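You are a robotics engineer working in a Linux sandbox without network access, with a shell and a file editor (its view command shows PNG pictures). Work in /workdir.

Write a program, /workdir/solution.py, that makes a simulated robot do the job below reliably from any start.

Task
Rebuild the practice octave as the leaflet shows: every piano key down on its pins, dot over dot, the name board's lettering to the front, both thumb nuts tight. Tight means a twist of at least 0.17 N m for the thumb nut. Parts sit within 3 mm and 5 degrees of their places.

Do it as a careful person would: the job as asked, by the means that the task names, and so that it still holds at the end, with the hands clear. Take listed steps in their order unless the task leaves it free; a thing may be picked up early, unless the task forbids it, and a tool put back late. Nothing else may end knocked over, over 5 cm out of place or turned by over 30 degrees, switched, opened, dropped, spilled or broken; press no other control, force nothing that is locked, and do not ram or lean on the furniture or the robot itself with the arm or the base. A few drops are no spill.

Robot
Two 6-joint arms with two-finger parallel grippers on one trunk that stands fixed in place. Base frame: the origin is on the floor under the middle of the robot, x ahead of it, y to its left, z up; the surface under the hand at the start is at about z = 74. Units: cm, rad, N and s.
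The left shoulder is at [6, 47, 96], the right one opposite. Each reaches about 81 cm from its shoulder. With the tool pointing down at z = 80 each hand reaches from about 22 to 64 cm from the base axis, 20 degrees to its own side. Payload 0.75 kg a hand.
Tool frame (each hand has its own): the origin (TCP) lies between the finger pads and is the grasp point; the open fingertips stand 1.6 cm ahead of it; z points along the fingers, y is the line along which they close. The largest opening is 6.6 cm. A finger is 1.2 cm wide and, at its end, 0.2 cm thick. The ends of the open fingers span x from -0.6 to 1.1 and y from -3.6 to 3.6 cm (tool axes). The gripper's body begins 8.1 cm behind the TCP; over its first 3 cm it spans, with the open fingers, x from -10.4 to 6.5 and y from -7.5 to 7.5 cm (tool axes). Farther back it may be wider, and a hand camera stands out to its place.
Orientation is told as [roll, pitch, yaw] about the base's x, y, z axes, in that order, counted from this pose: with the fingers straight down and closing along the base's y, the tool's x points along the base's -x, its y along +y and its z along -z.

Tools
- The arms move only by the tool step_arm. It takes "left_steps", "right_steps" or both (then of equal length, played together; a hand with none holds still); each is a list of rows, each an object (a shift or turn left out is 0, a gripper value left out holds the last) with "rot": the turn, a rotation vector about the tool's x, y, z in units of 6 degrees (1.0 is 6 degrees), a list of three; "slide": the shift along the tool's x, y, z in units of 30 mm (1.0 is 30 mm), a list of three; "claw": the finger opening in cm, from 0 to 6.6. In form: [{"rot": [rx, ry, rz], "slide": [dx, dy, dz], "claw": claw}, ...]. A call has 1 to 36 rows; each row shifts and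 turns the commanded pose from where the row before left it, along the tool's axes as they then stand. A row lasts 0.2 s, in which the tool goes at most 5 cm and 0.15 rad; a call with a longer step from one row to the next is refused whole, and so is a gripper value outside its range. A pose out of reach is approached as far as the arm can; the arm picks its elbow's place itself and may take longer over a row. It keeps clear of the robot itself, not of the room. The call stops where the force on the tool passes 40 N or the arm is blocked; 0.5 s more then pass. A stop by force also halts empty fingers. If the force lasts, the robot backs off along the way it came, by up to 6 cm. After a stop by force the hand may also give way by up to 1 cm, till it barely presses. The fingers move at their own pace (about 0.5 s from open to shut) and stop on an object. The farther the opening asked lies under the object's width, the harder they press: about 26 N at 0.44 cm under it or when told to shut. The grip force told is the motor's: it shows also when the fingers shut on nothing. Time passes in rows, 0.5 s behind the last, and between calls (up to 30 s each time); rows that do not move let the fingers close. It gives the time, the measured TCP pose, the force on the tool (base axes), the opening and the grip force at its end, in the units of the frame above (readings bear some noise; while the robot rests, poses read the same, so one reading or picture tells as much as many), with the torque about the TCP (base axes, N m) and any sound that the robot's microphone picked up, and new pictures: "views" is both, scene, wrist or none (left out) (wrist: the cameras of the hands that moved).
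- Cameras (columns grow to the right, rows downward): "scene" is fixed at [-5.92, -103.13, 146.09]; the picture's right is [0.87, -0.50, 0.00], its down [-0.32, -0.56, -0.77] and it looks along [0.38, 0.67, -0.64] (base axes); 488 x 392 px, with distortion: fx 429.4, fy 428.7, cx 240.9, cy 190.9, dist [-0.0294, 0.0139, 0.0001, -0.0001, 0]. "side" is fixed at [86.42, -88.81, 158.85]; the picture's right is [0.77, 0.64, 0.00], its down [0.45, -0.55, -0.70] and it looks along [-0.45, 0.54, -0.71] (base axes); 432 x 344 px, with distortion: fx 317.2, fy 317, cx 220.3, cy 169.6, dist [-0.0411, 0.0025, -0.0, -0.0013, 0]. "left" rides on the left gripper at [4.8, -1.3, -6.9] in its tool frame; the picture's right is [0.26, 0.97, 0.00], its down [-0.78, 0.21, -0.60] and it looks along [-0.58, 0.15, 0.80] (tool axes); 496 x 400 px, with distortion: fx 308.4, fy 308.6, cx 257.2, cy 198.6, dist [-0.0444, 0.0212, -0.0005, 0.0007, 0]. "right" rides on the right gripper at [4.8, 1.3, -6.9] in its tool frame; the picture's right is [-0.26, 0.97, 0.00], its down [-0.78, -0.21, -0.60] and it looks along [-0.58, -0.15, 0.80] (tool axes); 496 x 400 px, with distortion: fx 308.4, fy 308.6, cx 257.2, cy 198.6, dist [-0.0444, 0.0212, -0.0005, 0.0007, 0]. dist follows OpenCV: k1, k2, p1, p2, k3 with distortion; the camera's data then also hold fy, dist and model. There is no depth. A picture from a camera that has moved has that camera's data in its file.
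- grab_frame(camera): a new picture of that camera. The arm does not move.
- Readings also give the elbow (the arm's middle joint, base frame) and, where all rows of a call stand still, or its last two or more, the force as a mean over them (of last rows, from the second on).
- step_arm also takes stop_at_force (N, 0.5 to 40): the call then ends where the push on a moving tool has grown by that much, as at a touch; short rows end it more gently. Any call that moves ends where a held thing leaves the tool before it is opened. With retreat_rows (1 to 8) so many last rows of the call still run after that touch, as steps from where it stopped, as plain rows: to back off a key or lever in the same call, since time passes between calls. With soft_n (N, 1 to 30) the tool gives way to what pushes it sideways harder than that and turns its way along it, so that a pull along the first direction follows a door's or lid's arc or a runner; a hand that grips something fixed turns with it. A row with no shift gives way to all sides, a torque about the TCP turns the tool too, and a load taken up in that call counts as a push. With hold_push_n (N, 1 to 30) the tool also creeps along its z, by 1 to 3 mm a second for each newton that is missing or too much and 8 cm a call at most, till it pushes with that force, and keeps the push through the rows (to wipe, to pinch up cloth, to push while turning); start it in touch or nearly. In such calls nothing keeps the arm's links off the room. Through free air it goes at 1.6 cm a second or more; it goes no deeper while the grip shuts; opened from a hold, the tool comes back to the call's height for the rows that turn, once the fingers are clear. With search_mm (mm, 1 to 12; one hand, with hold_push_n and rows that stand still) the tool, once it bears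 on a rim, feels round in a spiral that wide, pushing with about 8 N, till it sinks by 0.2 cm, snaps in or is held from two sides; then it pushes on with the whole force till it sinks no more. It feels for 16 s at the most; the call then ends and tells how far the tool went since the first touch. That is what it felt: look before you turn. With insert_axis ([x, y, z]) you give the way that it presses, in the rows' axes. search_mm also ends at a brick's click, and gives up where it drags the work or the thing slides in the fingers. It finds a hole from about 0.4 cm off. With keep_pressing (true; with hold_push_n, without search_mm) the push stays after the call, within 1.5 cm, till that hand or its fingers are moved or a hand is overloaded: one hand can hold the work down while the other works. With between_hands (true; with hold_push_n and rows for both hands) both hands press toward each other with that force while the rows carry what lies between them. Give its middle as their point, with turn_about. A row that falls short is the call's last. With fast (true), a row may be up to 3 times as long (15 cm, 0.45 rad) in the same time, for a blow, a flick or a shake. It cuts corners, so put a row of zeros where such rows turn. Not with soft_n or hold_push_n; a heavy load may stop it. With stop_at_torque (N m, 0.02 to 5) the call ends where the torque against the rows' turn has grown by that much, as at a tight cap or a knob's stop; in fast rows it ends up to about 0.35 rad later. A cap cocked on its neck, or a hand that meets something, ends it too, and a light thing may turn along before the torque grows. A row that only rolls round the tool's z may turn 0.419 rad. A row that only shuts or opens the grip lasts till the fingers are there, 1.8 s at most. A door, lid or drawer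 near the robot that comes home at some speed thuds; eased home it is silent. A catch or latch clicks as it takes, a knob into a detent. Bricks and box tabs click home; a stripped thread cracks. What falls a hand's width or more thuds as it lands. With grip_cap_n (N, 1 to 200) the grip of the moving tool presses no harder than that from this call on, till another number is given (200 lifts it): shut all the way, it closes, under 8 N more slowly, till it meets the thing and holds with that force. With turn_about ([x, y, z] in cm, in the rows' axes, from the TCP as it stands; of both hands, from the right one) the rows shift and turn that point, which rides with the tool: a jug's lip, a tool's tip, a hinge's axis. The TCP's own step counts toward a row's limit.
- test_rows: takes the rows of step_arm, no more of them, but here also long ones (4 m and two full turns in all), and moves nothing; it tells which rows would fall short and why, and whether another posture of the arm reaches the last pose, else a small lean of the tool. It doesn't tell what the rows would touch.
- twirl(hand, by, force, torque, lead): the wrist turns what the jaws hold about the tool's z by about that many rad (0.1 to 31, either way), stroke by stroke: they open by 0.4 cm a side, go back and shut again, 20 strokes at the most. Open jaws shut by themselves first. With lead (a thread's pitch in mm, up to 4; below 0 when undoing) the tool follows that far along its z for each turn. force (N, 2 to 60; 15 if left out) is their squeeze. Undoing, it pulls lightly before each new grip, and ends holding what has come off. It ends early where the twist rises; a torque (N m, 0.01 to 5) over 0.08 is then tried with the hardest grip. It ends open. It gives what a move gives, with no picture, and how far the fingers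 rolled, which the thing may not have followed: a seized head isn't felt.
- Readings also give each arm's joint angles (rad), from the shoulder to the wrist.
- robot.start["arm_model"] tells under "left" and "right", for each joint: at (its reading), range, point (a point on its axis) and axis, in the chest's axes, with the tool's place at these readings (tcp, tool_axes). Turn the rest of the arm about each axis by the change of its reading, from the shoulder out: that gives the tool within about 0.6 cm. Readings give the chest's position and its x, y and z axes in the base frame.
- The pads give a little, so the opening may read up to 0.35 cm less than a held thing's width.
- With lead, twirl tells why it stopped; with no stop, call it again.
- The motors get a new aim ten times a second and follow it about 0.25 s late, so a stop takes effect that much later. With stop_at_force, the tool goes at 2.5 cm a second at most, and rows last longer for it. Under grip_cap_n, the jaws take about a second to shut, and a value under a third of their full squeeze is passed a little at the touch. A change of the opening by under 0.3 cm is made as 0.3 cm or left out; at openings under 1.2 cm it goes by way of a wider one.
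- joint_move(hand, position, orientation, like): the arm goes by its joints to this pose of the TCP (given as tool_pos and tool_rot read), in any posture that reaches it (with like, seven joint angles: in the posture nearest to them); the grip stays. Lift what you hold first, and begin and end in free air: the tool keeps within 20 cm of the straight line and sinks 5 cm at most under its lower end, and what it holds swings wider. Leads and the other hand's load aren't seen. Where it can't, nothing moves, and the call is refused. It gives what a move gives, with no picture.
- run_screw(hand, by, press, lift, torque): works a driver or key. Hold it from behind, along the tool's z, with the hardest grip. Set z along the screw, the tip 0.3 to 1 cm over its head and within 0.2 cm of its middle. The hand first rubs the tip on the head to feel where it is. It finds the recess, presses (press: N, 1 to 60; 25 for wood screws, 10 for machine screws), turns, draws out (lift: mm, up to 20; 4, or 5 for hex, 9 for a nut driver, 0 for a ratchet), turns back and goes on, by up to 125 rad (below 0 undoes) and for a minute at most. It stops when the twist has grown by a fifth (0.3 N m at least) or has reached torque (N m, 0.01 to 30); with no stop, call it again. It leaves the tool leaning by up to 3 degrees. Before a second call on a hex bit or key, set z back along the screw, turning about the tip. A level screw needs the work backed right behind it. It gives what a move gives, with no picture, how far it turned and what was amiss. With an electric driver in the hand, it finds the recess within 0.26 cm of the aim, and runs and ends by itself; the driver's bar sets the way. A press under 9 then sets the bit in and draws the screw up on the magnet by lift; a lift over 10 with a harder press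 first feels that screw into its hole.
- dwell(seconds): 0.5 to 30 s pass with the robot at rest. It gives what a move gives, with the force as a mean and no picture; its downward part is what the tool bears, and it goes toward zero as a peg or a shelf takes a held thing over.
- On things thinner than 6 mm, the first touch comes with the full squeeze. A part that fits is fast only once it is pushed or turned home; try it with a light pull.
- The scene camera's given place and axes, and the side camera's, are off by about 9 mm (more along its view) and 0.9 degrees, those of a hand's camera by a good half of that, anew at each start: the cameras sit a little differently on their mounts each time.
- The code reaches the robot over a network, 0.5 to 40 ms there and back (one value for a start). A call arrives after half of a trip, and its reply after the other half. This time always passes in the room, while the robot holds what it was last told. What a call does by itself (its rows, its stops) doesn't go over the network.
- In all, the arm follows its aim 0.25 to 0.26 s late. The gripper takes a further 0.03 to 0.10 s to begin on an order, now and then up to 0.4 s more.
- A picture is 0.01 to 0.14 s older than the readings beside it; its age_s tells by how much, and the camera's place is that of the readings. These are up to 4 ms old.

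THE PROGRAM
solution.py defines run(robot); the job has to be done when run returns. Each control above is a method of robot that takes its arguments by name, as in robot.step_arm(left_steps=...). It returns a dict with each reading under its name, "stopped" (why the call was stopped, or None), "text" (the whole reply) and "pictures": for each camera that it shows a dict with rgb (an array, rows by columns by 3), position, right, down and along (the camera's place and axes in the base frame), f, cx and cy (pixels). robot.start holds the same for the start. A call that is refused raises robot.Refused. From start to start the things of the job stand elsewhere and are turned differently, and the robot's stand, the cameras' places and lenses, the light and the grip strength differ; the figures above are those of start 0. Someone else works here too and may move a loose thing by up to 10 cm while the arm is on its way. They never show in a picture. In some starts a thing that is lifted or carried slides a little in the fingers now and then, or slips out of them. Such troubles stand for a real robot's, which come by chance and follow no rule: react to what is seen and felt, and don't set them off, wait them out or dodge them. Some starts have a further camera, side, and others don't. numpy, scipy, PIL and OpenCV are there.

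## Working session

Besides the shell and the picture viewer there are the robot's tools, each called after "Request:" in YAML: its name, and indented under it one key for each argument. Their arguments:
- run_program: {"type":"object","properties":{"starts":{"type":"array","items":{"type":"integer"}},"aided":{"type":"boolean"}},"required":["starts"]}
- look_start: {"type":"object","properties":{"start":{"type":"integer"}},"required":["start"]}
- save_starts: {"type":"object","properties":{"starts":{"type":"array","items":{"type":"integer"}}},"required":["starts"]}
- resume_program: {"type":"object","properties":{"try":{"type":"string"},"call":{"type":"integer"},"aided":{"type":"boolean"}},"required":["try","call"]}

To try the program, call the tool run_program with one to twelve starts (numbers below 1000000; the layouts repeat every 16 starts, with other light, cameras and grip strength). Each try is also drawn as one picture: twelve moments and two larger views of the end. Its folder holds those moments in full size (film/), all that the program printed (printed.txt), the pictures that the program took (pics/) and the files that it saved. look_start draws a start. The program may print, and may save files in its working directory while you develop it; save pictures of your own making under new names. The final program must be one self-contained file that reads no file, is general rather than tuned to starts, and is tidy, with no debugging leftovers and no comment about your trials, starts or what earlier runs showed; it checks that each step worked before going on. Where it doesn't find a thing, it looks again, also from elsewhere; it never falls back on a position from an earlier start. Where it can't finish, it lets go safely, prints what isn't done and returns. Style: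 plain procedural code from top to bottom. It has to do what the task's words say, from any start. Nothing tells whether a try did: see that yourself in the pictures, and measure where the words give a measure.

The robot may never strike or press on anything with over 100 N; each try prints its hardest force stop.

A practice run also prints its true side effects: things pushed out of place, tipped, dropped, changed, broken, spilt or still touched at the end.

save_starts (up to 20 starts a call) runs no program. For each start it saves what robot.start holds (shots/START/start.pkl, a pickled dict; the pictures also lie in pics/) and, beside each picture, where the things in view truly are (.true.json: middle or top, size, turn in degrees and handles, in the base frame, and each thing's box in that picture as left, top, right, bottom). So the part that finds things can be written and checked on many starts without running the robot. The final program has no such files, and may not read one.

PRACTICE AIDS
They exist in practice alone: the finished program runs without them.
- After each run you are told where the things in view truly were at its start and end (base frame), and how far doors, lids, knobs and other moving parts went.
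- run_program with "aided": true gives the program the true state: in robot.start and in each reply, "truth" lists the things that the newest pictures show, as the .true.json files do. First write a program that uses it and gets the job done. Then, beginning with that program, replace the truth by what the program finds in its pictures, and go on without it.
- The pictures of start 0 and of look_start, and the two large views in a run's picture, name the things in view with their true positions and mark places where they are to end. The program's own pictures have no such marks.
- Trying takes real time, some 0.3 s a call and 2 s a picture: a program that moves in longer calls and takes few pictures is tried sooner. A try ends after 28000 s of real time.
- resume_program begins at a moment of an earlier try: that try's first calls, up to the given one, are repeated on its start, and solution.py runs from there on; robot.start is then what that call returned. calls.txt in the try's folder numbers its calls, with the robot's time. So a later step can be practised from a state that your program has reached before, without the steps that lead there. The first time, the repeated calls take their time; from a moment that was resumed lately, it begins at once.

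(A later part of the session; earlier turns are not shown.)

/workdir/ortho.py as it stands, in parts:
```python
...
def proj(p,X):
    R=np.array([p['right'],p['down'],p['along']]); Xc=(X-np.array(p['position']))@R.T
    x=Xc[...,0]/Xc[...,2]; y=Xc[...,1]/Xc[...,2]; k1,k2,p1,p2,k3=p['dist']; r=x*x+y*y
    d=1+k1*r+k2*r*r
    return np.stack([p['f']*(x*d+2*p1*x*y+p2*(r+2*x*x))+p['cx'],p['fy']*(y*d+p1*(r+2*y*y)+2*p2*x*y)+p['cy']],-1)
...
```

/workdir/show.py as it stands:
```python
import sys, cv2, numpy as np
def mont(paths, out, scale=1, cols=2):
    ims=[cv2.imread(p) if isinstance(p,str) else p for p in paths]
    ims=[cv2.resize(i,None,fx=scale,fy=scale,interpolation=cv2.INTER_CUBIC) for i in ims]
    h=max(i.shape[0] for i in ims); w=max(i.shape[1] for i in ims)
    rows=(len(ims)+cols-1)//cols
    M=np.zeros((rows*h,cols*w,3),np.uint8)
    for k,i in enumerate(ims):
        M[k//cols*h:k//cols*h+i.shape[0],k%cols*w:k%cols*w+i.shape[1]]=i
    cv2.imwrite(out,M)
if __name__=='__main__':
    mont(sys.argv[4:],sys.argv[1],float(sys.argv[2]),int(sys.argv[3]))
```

View /workdir/tmp/a.png

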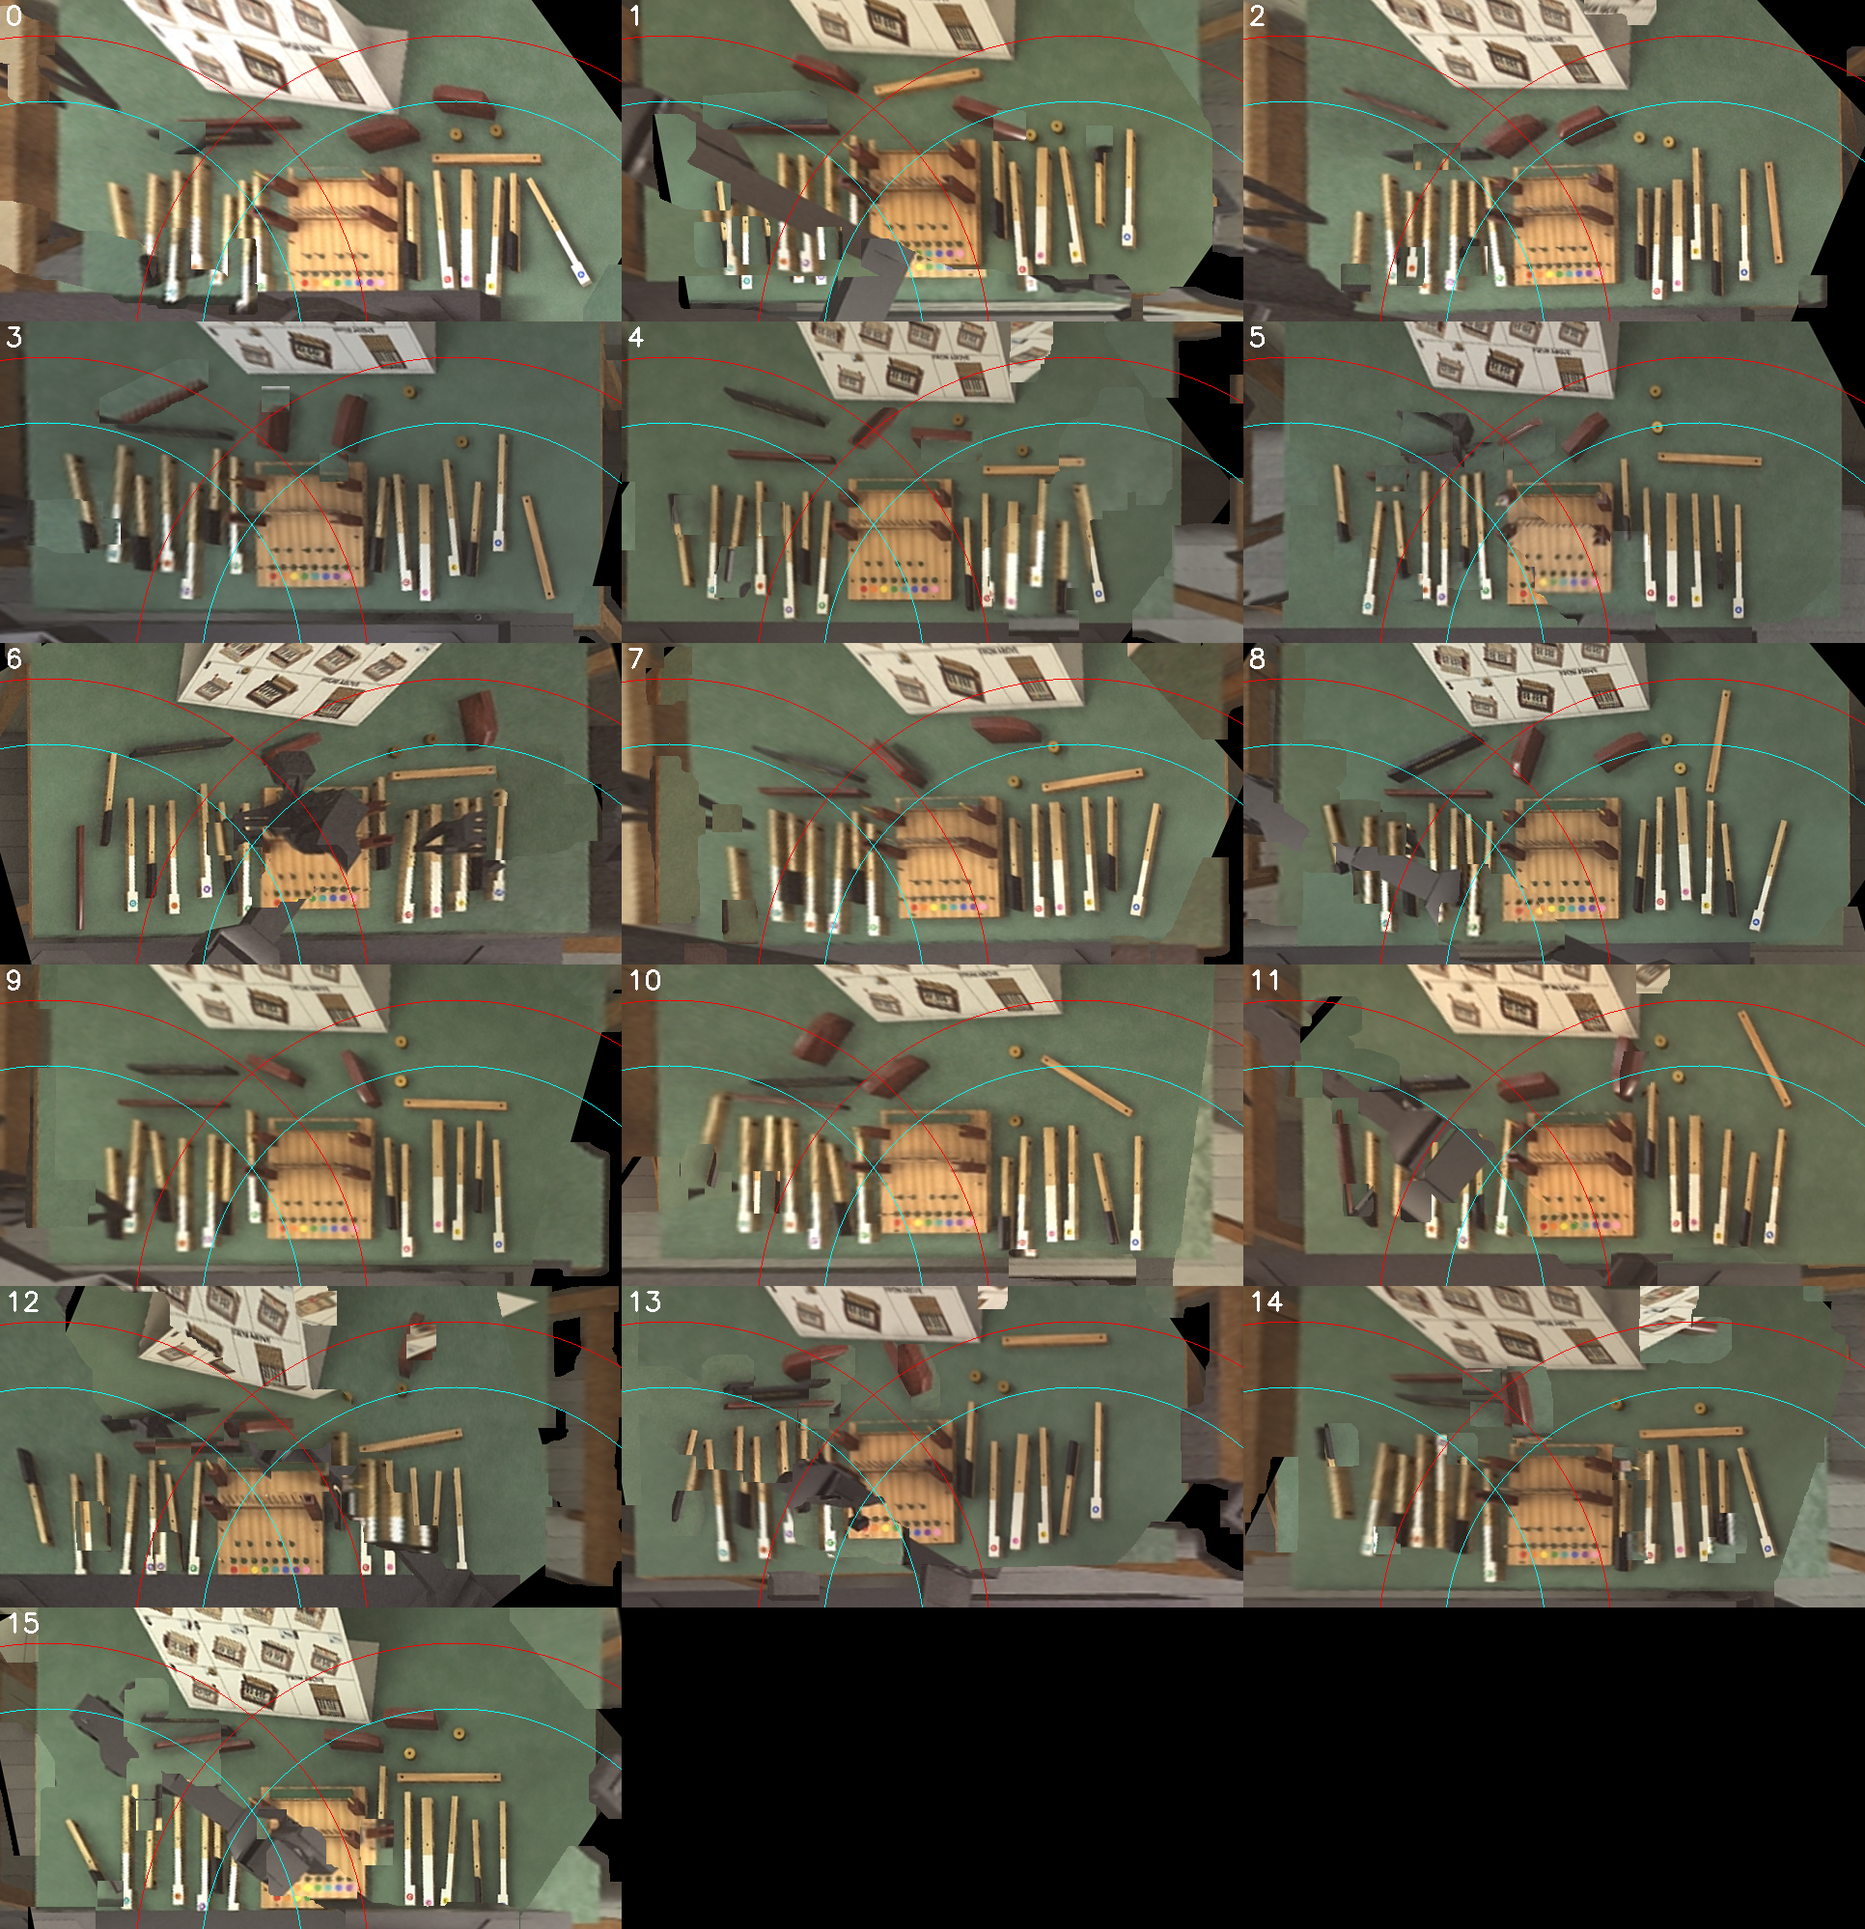

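```bash
cd /workdir
cat > ex_lib.py <<'E'
import numpy as np, pickle, os, time
from scipy.spatial.transform import Rotation as Rot
R0=np.diag([-1.,1.,-1.])
def rmat(rpy): return Rot.from_euler('xyz',rpy).as_matrix()@R0
def rpy(R): return Rot.from_matrix(R@R0).as_euler('xyz')
def expm(w): return Rot.from_rotvec(w).as_matrix()
def logm(R): return Rot.from_matrix(R).as_rotvec()
def TT(R,p):
    T=np.eye(4); T[:3,:3]=R; T[:3,3]=p; return T
def P(p,r=(0,0,0)): return TT(rmat(r),p)
class S: pass
st=S(); st.log=[]; st.cmd={}; st.arm={}
JI=[0,1,3,4,5,6]
def load_arm(start):
    for h in ('left','right'):
        m=start['arm_model'][h]; c=np.array([0,0,96.])
        ax=np.array(m['axis'])[JI]; ax/=np.linalg.norm(ax,axis=1)[:,None]
        st.arm[h]=dict(at=np.array(m['at'])[JI],pt=np.array(m['point'])[JI]+c,ax=ax,T=TT(Rot.from_matrix(np.array(m['tool_axes']).T).as_matrix(),np.array(m['tcp'])+c))
def fk(h,q,jac=False):
    a=st.arm[h]; T=np.eye(4); ax=[];pt=[]
    for j in range(6):
        ax.append(T[:3,:3]@a['ax'][j]); pt.append(T[:3,:3]@a['pt'][j]+T[:3,3])
        R=expm(a['ax'][j]*(q[j]-a['at'][j])); T=T@TT(R,a['pt'][j]-R@a['pt'][j])
    T=T@a['T']
    if not jac: return T
    ax=np.array(ax);pt=np.array(pt)
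    return T,np.vstack([np.cross(ax,T[:3,3]-pt).T,ax.T])
def ik(h,T,q):
    q=np.array(q,float)
    for i in range(30):
        U,J=fk(h,q,True); e=np.r_[T[:3,3]-U[:3,3],logm(T[:3,:3]@U[:3,:3].T)]
        d=np.linalg.solve(J.T@J+1e-6*np.eye(6),J.T@e); q+=d*min(1,0.3/max(1e-9,abs(d).max()))
        if abs(d).max()<1e-6: break
    return q
def init(robot):
    st.robot=robot; st.last=robot.start
    if 'arm_model' in robot.start: load_arm(robot.start)
    for h in ('left','right'): st.cmd[h]=pose(h)
def pose(h,r=None):
    r=r or st.last
    return P(r[h+'_tool_pos'],r[h+'_tool_rot'])
def joints(h,r=None):
    r=r or st.last
    return np.array(r[h+'_joint angles'])[JI]
def rows_between(A,B,vmax=4.0,wmax=0.13,n=None):
    w=logm(A[:3,:3].T@B[:3,:3]); d=B[:3,3]-A[:3,3]
    n=n or int(max(1,np.ceil(np.linalg.norm(d)/vmax),np.ceil(np.linalg.norm(w)/wmax)))
    rows=[];R=A[:3,:3]
    for i in range(n):
        rows.append({'slide':list(map(float,R.T@d/n/3)),'rot':list(map(float,w/n/np.radians(6)))})
        R=R@expm(w/n)
    return rows
def call(name,tag='',**k):
    r=getattr(st.robot,name)(**k)
    if 'left_tool_pos' in r: st.last=r
    st.log.append(dict(name=name,args=k,r=r,cmd={h:c.copy() for h,c in st.cmd.items()},tag=tag))
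    return r
def goto(h,T,views='none',claw=None,still=2,tag='',vmax=4.0,quiet=False,**k):
    rows=rows_between(st.cmd[h],T,vmax)+[{} for i in range(still)]
    if claw is not None: rows[0]['claw']=claw
    st.cmd[h]=T.copy()
    while rows:
        r=call('step_arm',tag,**{h+'_steps':rows[:36]},views=views if len(rows)<=36 else 'none',**k); rows=rows[36:]
    Q=pose(h)
    if not quiet or r['stopped']: print(tag,h,np.round(T[:3,3],2),'err',np.round(Q[:3,3]-T[:3,3],2),np.round(np.degrees(logm(Q[:3,:3]@T[:3,:3].T)),1),'F',r[h+'_contact_force'],r[h+'_grip_width'],r[h+'_grasp_force'],r['stopped'],r['time_s'])
    return r
def claw(h,w,views='none',tag='',**k):
    return call('step_arm',tag,**{h+'_steps':[{'claw':w},{},{}]},views=views,**k)
def save(n='log.pkl'):
    pickle.dump((st.robot.start,st.log),open(n,'wb'))
E
cat > main.py <<'E'
from_t=time.time()
def run(robot):
    init(robot); rng=np.random.default_rng(0)
    t=time.time()
    goto('right',P([50,-72,86],[0,0,-0.6]),quiet=True)
    goto('left',P([52,38,86],[0,0,0.0]),quiet=True)
    for w in (6.6,5,3.5,2.4,1.2,0):
        for h in ('right','left'): claw(h,w,'wrist',tag='fing')
    t1=time.time(); print('fing',t1-t)
    goto('left',P([30,45,100],[0,0,0.0]),quiet=True)
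    goto('right',P([45,-55,95],[0,0,0.0]),quiet=True,claw=6.6)
    h='right'
    # orbit of the frame
    c=np.array([34,-23.5,76.])
    views=[([24,-23,98],[0,0.15,0.26]),([24,-23,92],[0,0.1,0]),([22,-18,86],[0,0,0]),([22,-29,86],[0,0,0.3]),([30,-17,86],[0,0,0.3]),([31,-29,86],[0,0,0.0]),([38,-17,87],[0,0,0.3]),([38,-30,87],[0,0,0.0]),
      ([36,-23,95],[0,0.45,0.2]),([26,-36,87],[0,0,1.2]),([36,-38,87],[0,0,1.7]),([44,-36,87],[0,0,2.1]),([34,-34,97],[0,0,1.7]),([25,-27,86],[0,0,1.7]),([38,-22,88],[0,0,1.7]),([47,-24,88],[0,0,3.1]),([48,-24,96],[0,0,3.3]),([38,-18,88],[0,0,3.1]),([36,-28,88],[0,0,3.3]),
      ([34,-23,96],[0,0,1.5]),([34,-23,96],[0,0,0]),([36,-11,88],[0,0,-1.3]),([26,-12,86],[0,0,-1.0]),([42,-12,88],[0,0,-1.6]),([34,-12,97],[0,0,-1.3]),([30,-23,92],[0,0,0])]
    for p,r in views: goto(h,P(p,r),'wrist',tag='orbit',still=4,quiet=True)
    t2=time.time(); print('orbit',t2-t1,st.last['time_s'])
    # small moves
    T0=P([29,-23,87],[0,0,0]); goto(h,T0,quiet=True)
    for i in range(120):
        sc=[0.3,0.8,1.5][i%3]
        T=TT(expm(rng.normal(size=3)*0.012*sc)@T0[:3,:3],T0[:3,3]+rng.normal(size=3)*sc*0.8)
        goto(h,T,'wrist' if i<24 else 'none',tag='small',still=3,quiet=True)
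    print('small',time.time()-t2,st.last['time_s'])
    save()
E
cat ex_lib.py main.py > solution.py
```

```text
(no output)
```

Request:
run_program:
  starts: [0]

```text
start 0: the program ran to its end; ended at 251 s after 163 calls; force stops 0; side effects: none; picture: runs/004_start0/film.png
truly, at the start (base frame, cm): red dot piano key middle [34.3, -47.0, 74.9], turned -85.0 degrees; orange dot piano key middle [37.2, 6.7, 74.9], turned -91.0 degrees; yellow dot piano key middle [32.8, -57.8, 74.9], turned -92.0 degrees; green dot piano key middle [33.0, -7.0, 74.9], turned -89.0 degrees; teal dot piano key middle [33.5, 16.4, 74.9], turned -92.0 degrees; blue dot piano key middle [33.9, -71.8, 74.9], turned -61.0 degrees; purple dot piano key middle [29.0, 0.6, 74.9], turned -91.0 degrees; pink dot piano key middle [34.5, -52.1, 74.9], turned -90.0 degrees; black piano key middle [36.6, 11.0, 75.5], turned -90.0 degrees; black piano key middle [34.3, -3.2, 75.5], turned -90.0 degrees; black piano key middle [34.1, -39.8, 75.5], turned -89.0 degrees; black piano key middle [36.0, -62.2, 75.5], turned -90.0 degrees; black piano key middle [34.1, 22.9, 75.5], turned -80.0 degrees; cheek block middle [54.9, -34.6, 76.2], turned 14.0 degrees; cheek block middle [62.0, -51.5, 76.2], turned 170.0 degrees; front strip middle [58.0, -2.3, 75.1], turned -88.0 degrees
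truly, at the end (base frame, cm): red dot piano key middle [34.3, -47.0, 74.9], turned -85.0 degrees; orange dot piano key middle [37.2, 6.7, 74.9], turned -91.0 degrees; yellow dot piano key middle [32.8, -57.8, 74.9], turned -92.0 degrees; green dot piano key middle [33.0, -7.0, 74.9], turned -89.0 degrees; teal dot piano key middle [33.5, 16.4, 74.9], turned -92.0 degrees; blue dot piano key middle [33.9, -71.8, 74.9], turned -61.0 degrees; purple dot piano key middle [29.0, 0.6, 74.9], turned -91.0 degrees; pink dot piano key middle [34.5, -52.1, 74.9], turned -90.0 degrees; black piano key middle [36.6, 11.0, 75.5], turned -90.0 degrees; black piano key middle [34.3, -3.2, 75.5], turned -90.0 degrees; black piano key middle [34.1, -39.8, 75.5], turned -89.0 degrees; black piano key middle [36.0, -62.2, 75.5], turned -90.0 degrees; black piano key middle [34.1, 22.9, 75.5], turned -80.0 degrees; cheek block middle [54.9, -34.6, 76.2], turned 14.0 degrees; cheek block middle [62.0, -51.5, 76.2], turned 170.0 degrees; front strip middle [58.0, -2.3, 75.1], turned -88.0 degrees
fing 13.167582511901855
orbit 39.668440103530884 90.4
small 80.03856015205383 250.6
```

```bash
cd /workdir; cat > lg.py <<'E'
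import pickle, glob, cv2, numpy as np
def load(n):
    d=glob.glob(f'/workdir/runs/{int(n):03d}_*')[0]
    return pickle.load(open(d+'/log.pkl','rb'))
def bgr(p,rot=True):
    i=p['rgb'][...,::-1].copy()
    return cv2.rotate(i,cv2.ROTATE_180) if rot else i
E
python3 - <<'E'
from lg import *; from show import mont
s,L=load(4)
F=[(e['r'],h) for e in L if e['tag']=='fing' for h in e['r']['pictures']]
print([r[h+'_grip_width'] for r,h in F])
mont([bgr(r['pictures'][h],False) for r,h in F],'tmp/a.png',1,4)
mont([bgr(e['r']['pictures']['right']) for e in L if e['tag']=='orbit'],'tmp/b.png',0.75,5)
E
```

```text
[6.61, 6.61, 4.99, 4.99, 3.51, 3.51, 2.41, 2.41, 1.19, 1.19, 0.0, 0.0]
```

View /workdir/tmp/a.png

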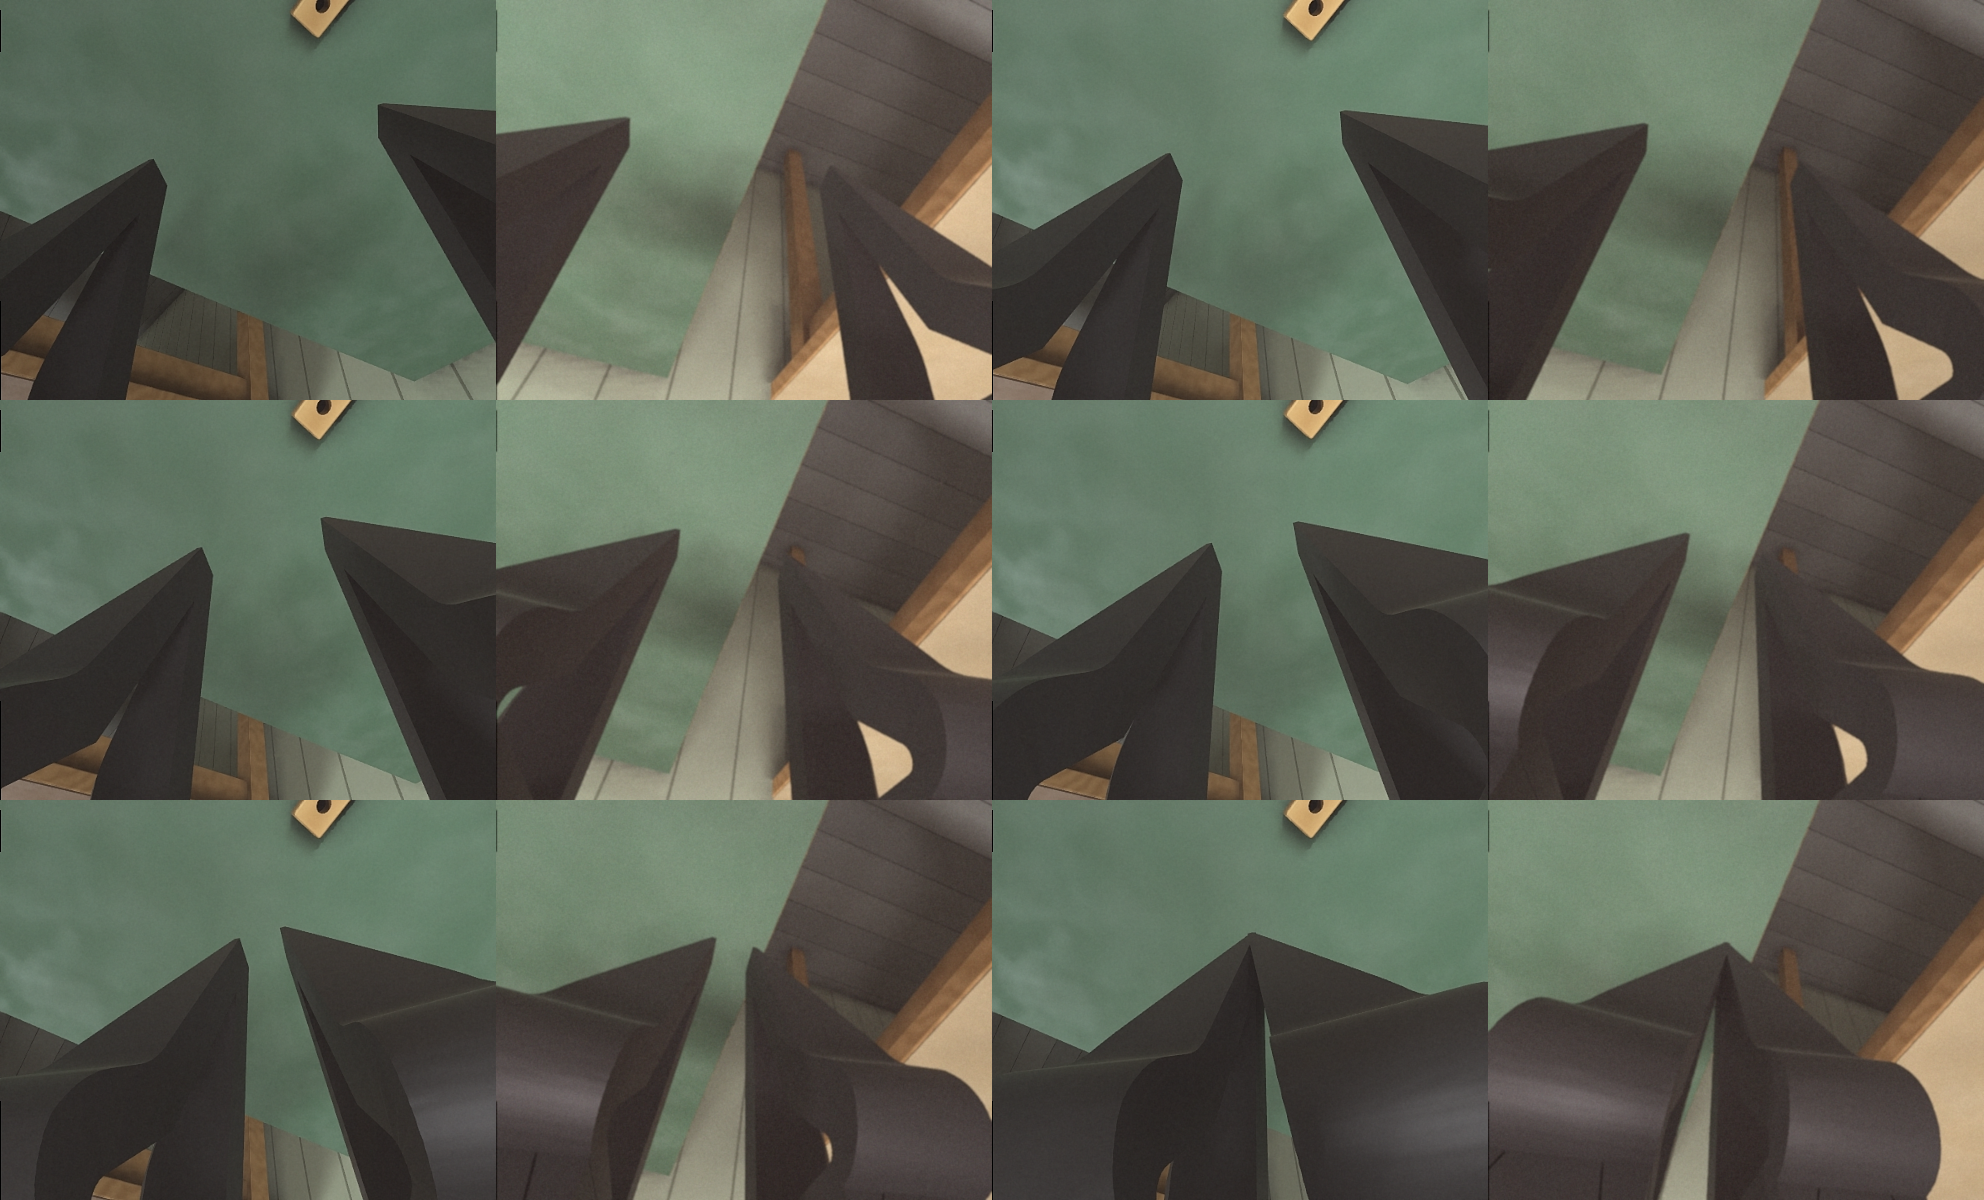

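View /workdir/tmp/b.png

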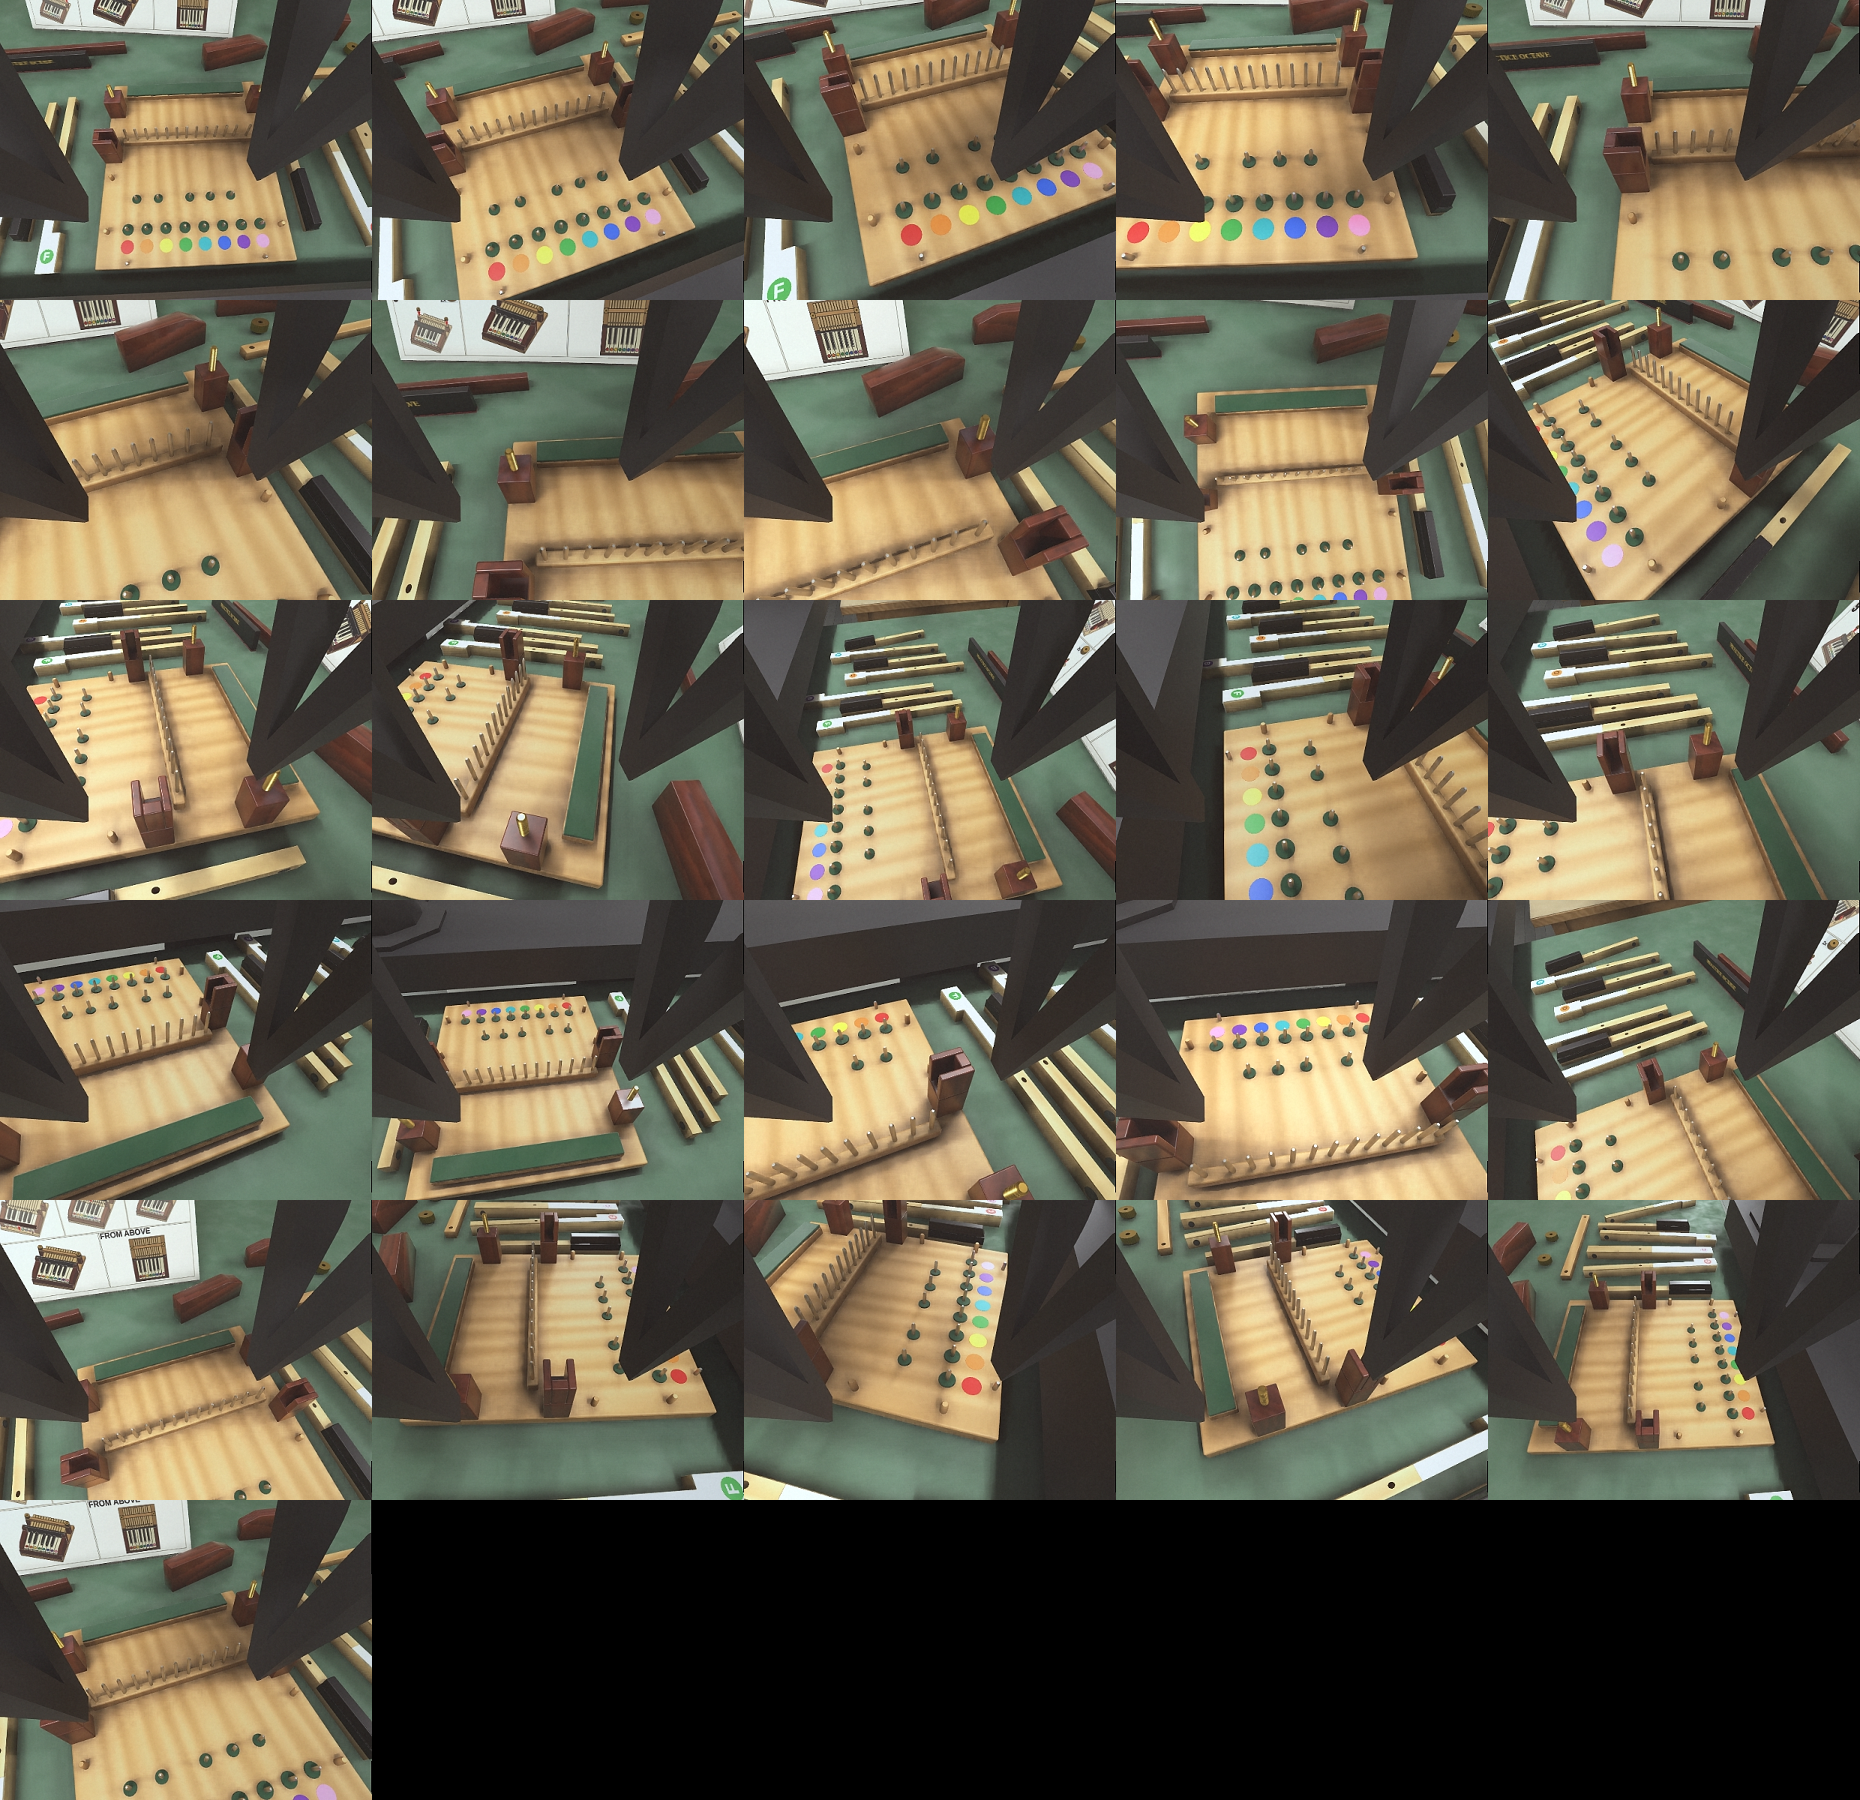

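```bash
cd /workdir; cat > sysid.py <<'E'
from lg import *; from ex_lib import *
np.set_printoptions(precision=4,suppress=True,linewidth=160)
s,L=load(4); load_arm(s); h='right'
D=[e for e in L if e['tag']=='small']
qc=[];qm=[];qr=[];tau=[]
for e in D:
    q=joints(h,e['r']); qr.append(q); qc.append(ik(h,e['cmd'][h],q)); qm.append(ik(h,pose(h,e['r']),q))
    T,J=fk(h,q,True); J=J.copy(); J[:3]/=100
    tau.append(J.T@np.r_[e['r'][h+'_mean force'],e['r'][h+'_moment']])
qc,qm,qr,tau=map(np.array,(qc,qm,qr,tau))
print('ik-read',(qm-qr).mean(0),(qm-qr).std(0))
import matplotlib
E
python3 sysid.py 2>&1 | tail -3; cat >> sysid.py <<'E'
E
sed -i '/import matplotlib/d' sysid.py; cat >> sysid.py <<'E'
def plot(xs,ys,names,out,rng=0.06,ry=None):
    ims=[]
    for x,y,n in zip(xs,ys,names):
        im=np.full((400,500,3),255,np.uint8); r2=ry or rng
        for g in np.arange(-0.1,0.101,0.01):
            cv2.line(im,(int(250+g/rng*250),0),(int(250+g/rng*250),400),(220,220,220) if abs(g)>1e-6 else (0,0,0)); cv2.line(im,(0,int(200-g/r2*200)),(500,int(200-g/r2*200)),(220,220,220) if abs(g)>1e-6 else (0,0,0))
        for a,b in zip(x,y): cv2.circle(im,(int(250+a/rng*250),int(200-b/r2*200)),2,(255,0,0),-1)
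        cv2.putText(im,n,(5,20),0,0.6,(0,0,0)); ims.append(im)
    from show import mont; mont(ims,out,1,3)
x=(qc[1:]-qm[:-1]).T; y=(qc[1:]-qm[1:]).T
plot(x,y,[f'j{j} x=cmd-qprev y=cmd-q' for j in range(6)],'tmp/a.png',0.08,0.03)
for j in range(6):
    A=np.c_[(qc-qm)[:,j],np.ones(len(qc))]; c=np.linalg.lstsq(A,tau[:,j],rcond=None)[0]; print(j,'kp',c,'res',(A@c-tau[:,j]).std())
E
python3 sysid.py; python3 - <<'E'
from lg import *; from ortho import proj; from show import mont
s,L=load(4); O=[e['r']['pictures']['right'] for e in L if e['tag']=='orbit']
ims=[]
for k in (0,8):
    p=O[k]; sc=26
    xs=np.arange(52,16,-1/sc); ys=np.arange(-8,-40,-1/sc)
    X=np.stack([*np.meshgrid(xs,ys,indexing='ij'),np.full((len(xs),len(ys)),75.2)],-1)
    uv=proj(p,X).astype(np.float32); im=cv2.remap(bgr(p,False),uv[...,0],uv[...,1],cv2.INTER_CUBIC)
    for x in range(18,52,2): cv2.putText(im,str(x),(0,int((52-x)*sc)),0,0.4,(255,255,255)); cv2.line(im,(0,int((52-x)*sc)),(40,int((52-x)*sc)),(255,255,255))
    for y in range(-38,-8,2): cv2.putText(im,str(y),(int((-8-y)*sc),12),0,0.4,(255,255,255)); cv2.line(im,(int((-8-y)*sc),0),(int((-8-y)*sc),30),(255,255,255))
    ims.append(im)
mont(ims,'tmp/b.png',1,2)
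E
```

```text
  File "/workdir/sysid.py", line 12, in <module>
    import matplotlib
ModuleNotFoundError: No module named 'matplotlib'
ik-read [-0.      0.0004 -0.0003  0.0001  0.0002 -0.0002] [0.0008 0.0009 0.0008 0.001  0.0011 0.0012]
0 kp [-36.4833  -0.0424] res 0.12028277645162323
1 kp [-9.7761  0.2651] res 0.8852439304407456
2 kp [-287.6145   -1.144 ] res 0.9044610696868464
3 kp [-6.7622  0.0113] res 0.09506587182868409
4 kp [36.7933 -0.1677] res 1.2733230976217607
5 kp [-1.3348 -0.0029] res 0.03702111808653032
```

View /workdir/tmp/a.png

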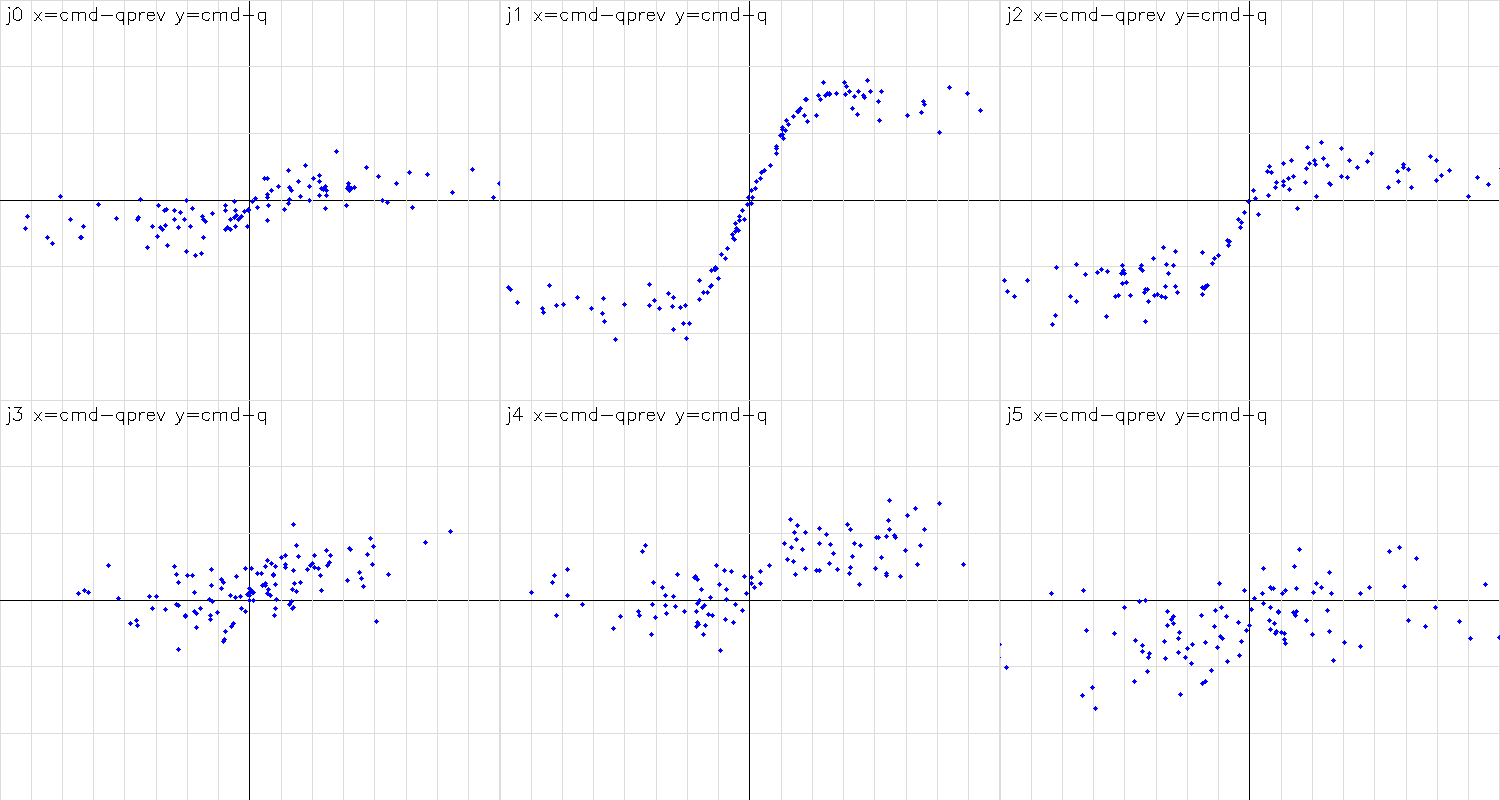

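View /workdir/tmp/b.png

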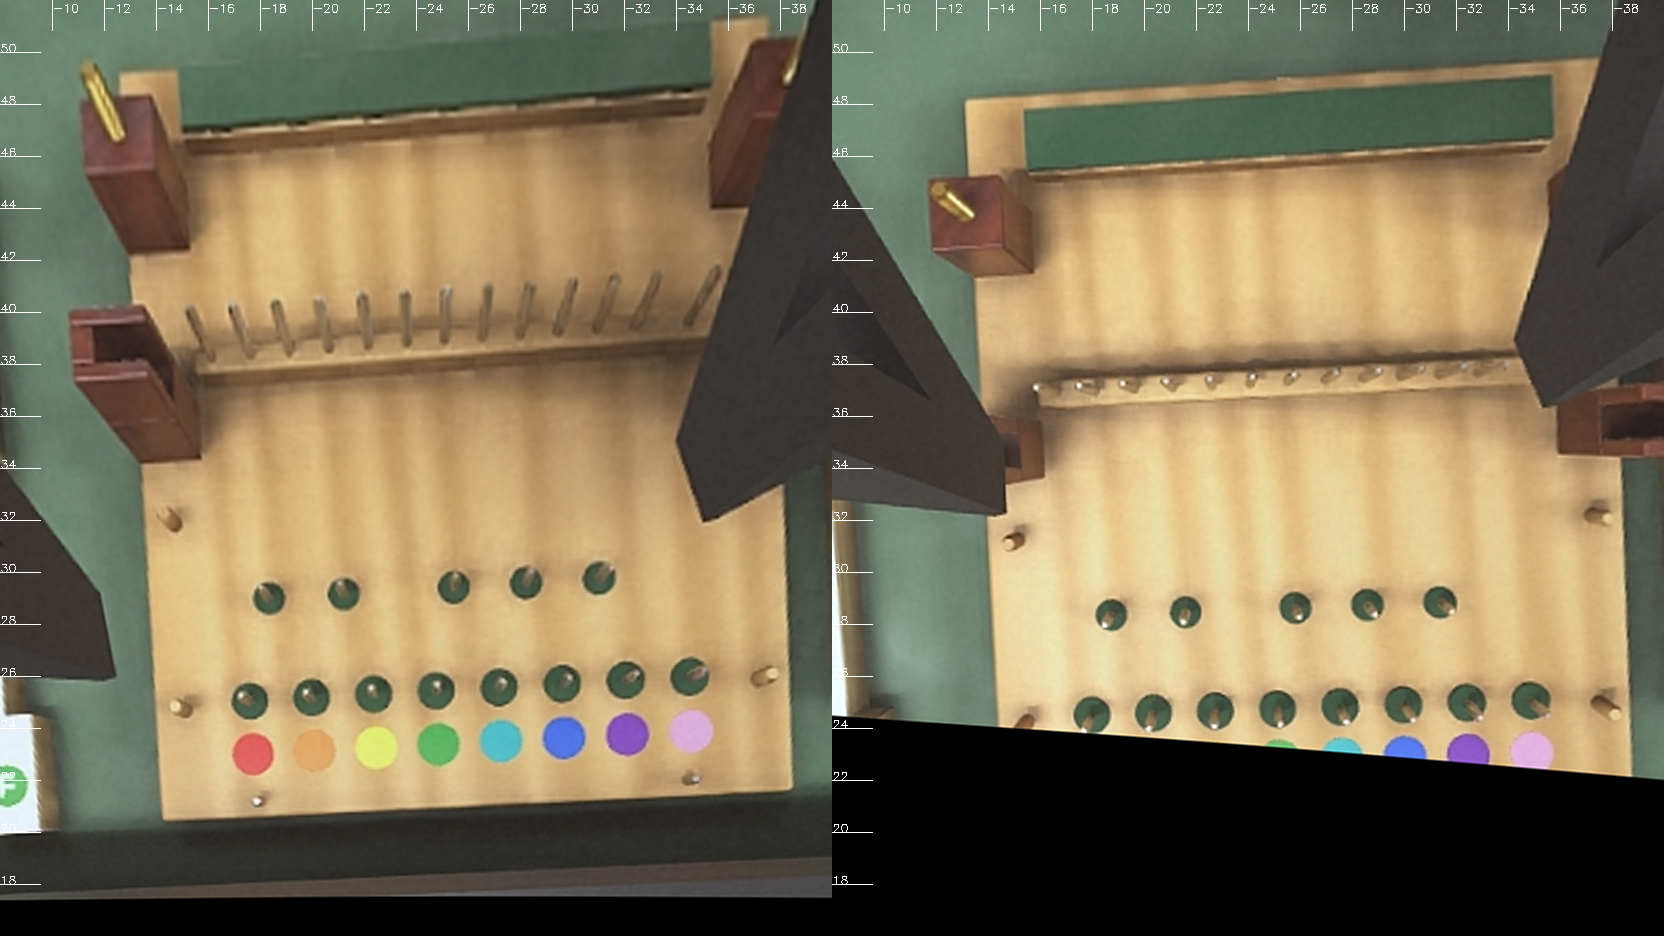

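```bash
cd /workdir; cat >> sysid.py <<'E'
e=(qc-qm)[1:]; xx=(qc[1:]-qm[:-1])
ims=[]
for j in range(6):
    im=np.full((300,600,3),255,np.uint8)
    for g in np.arange(-0.03,0.031,0.005): cv2.line(im,(0,int(150-g/0.025*150)),(600,int(150-g/0.025*150)),(220,220,220) if abs(g)>1e-6 else (0,0,0))
    for i in range(len(e)):
        if abs(xx[i,j])>[.008,.02,.015,.008,.012,.01][j]: cv2.circle(im,(i*5,int(150-e[i,j]/0.025*150)),3,(255,0,0) if xx[i,j]>0 else (0,0,255),-1)
    ims.append(im)
from show import mont; mont(ims,'tmp/a.png',1,3)
E
python3 sysid.py >/dev/null
```

```text
(no output)
```

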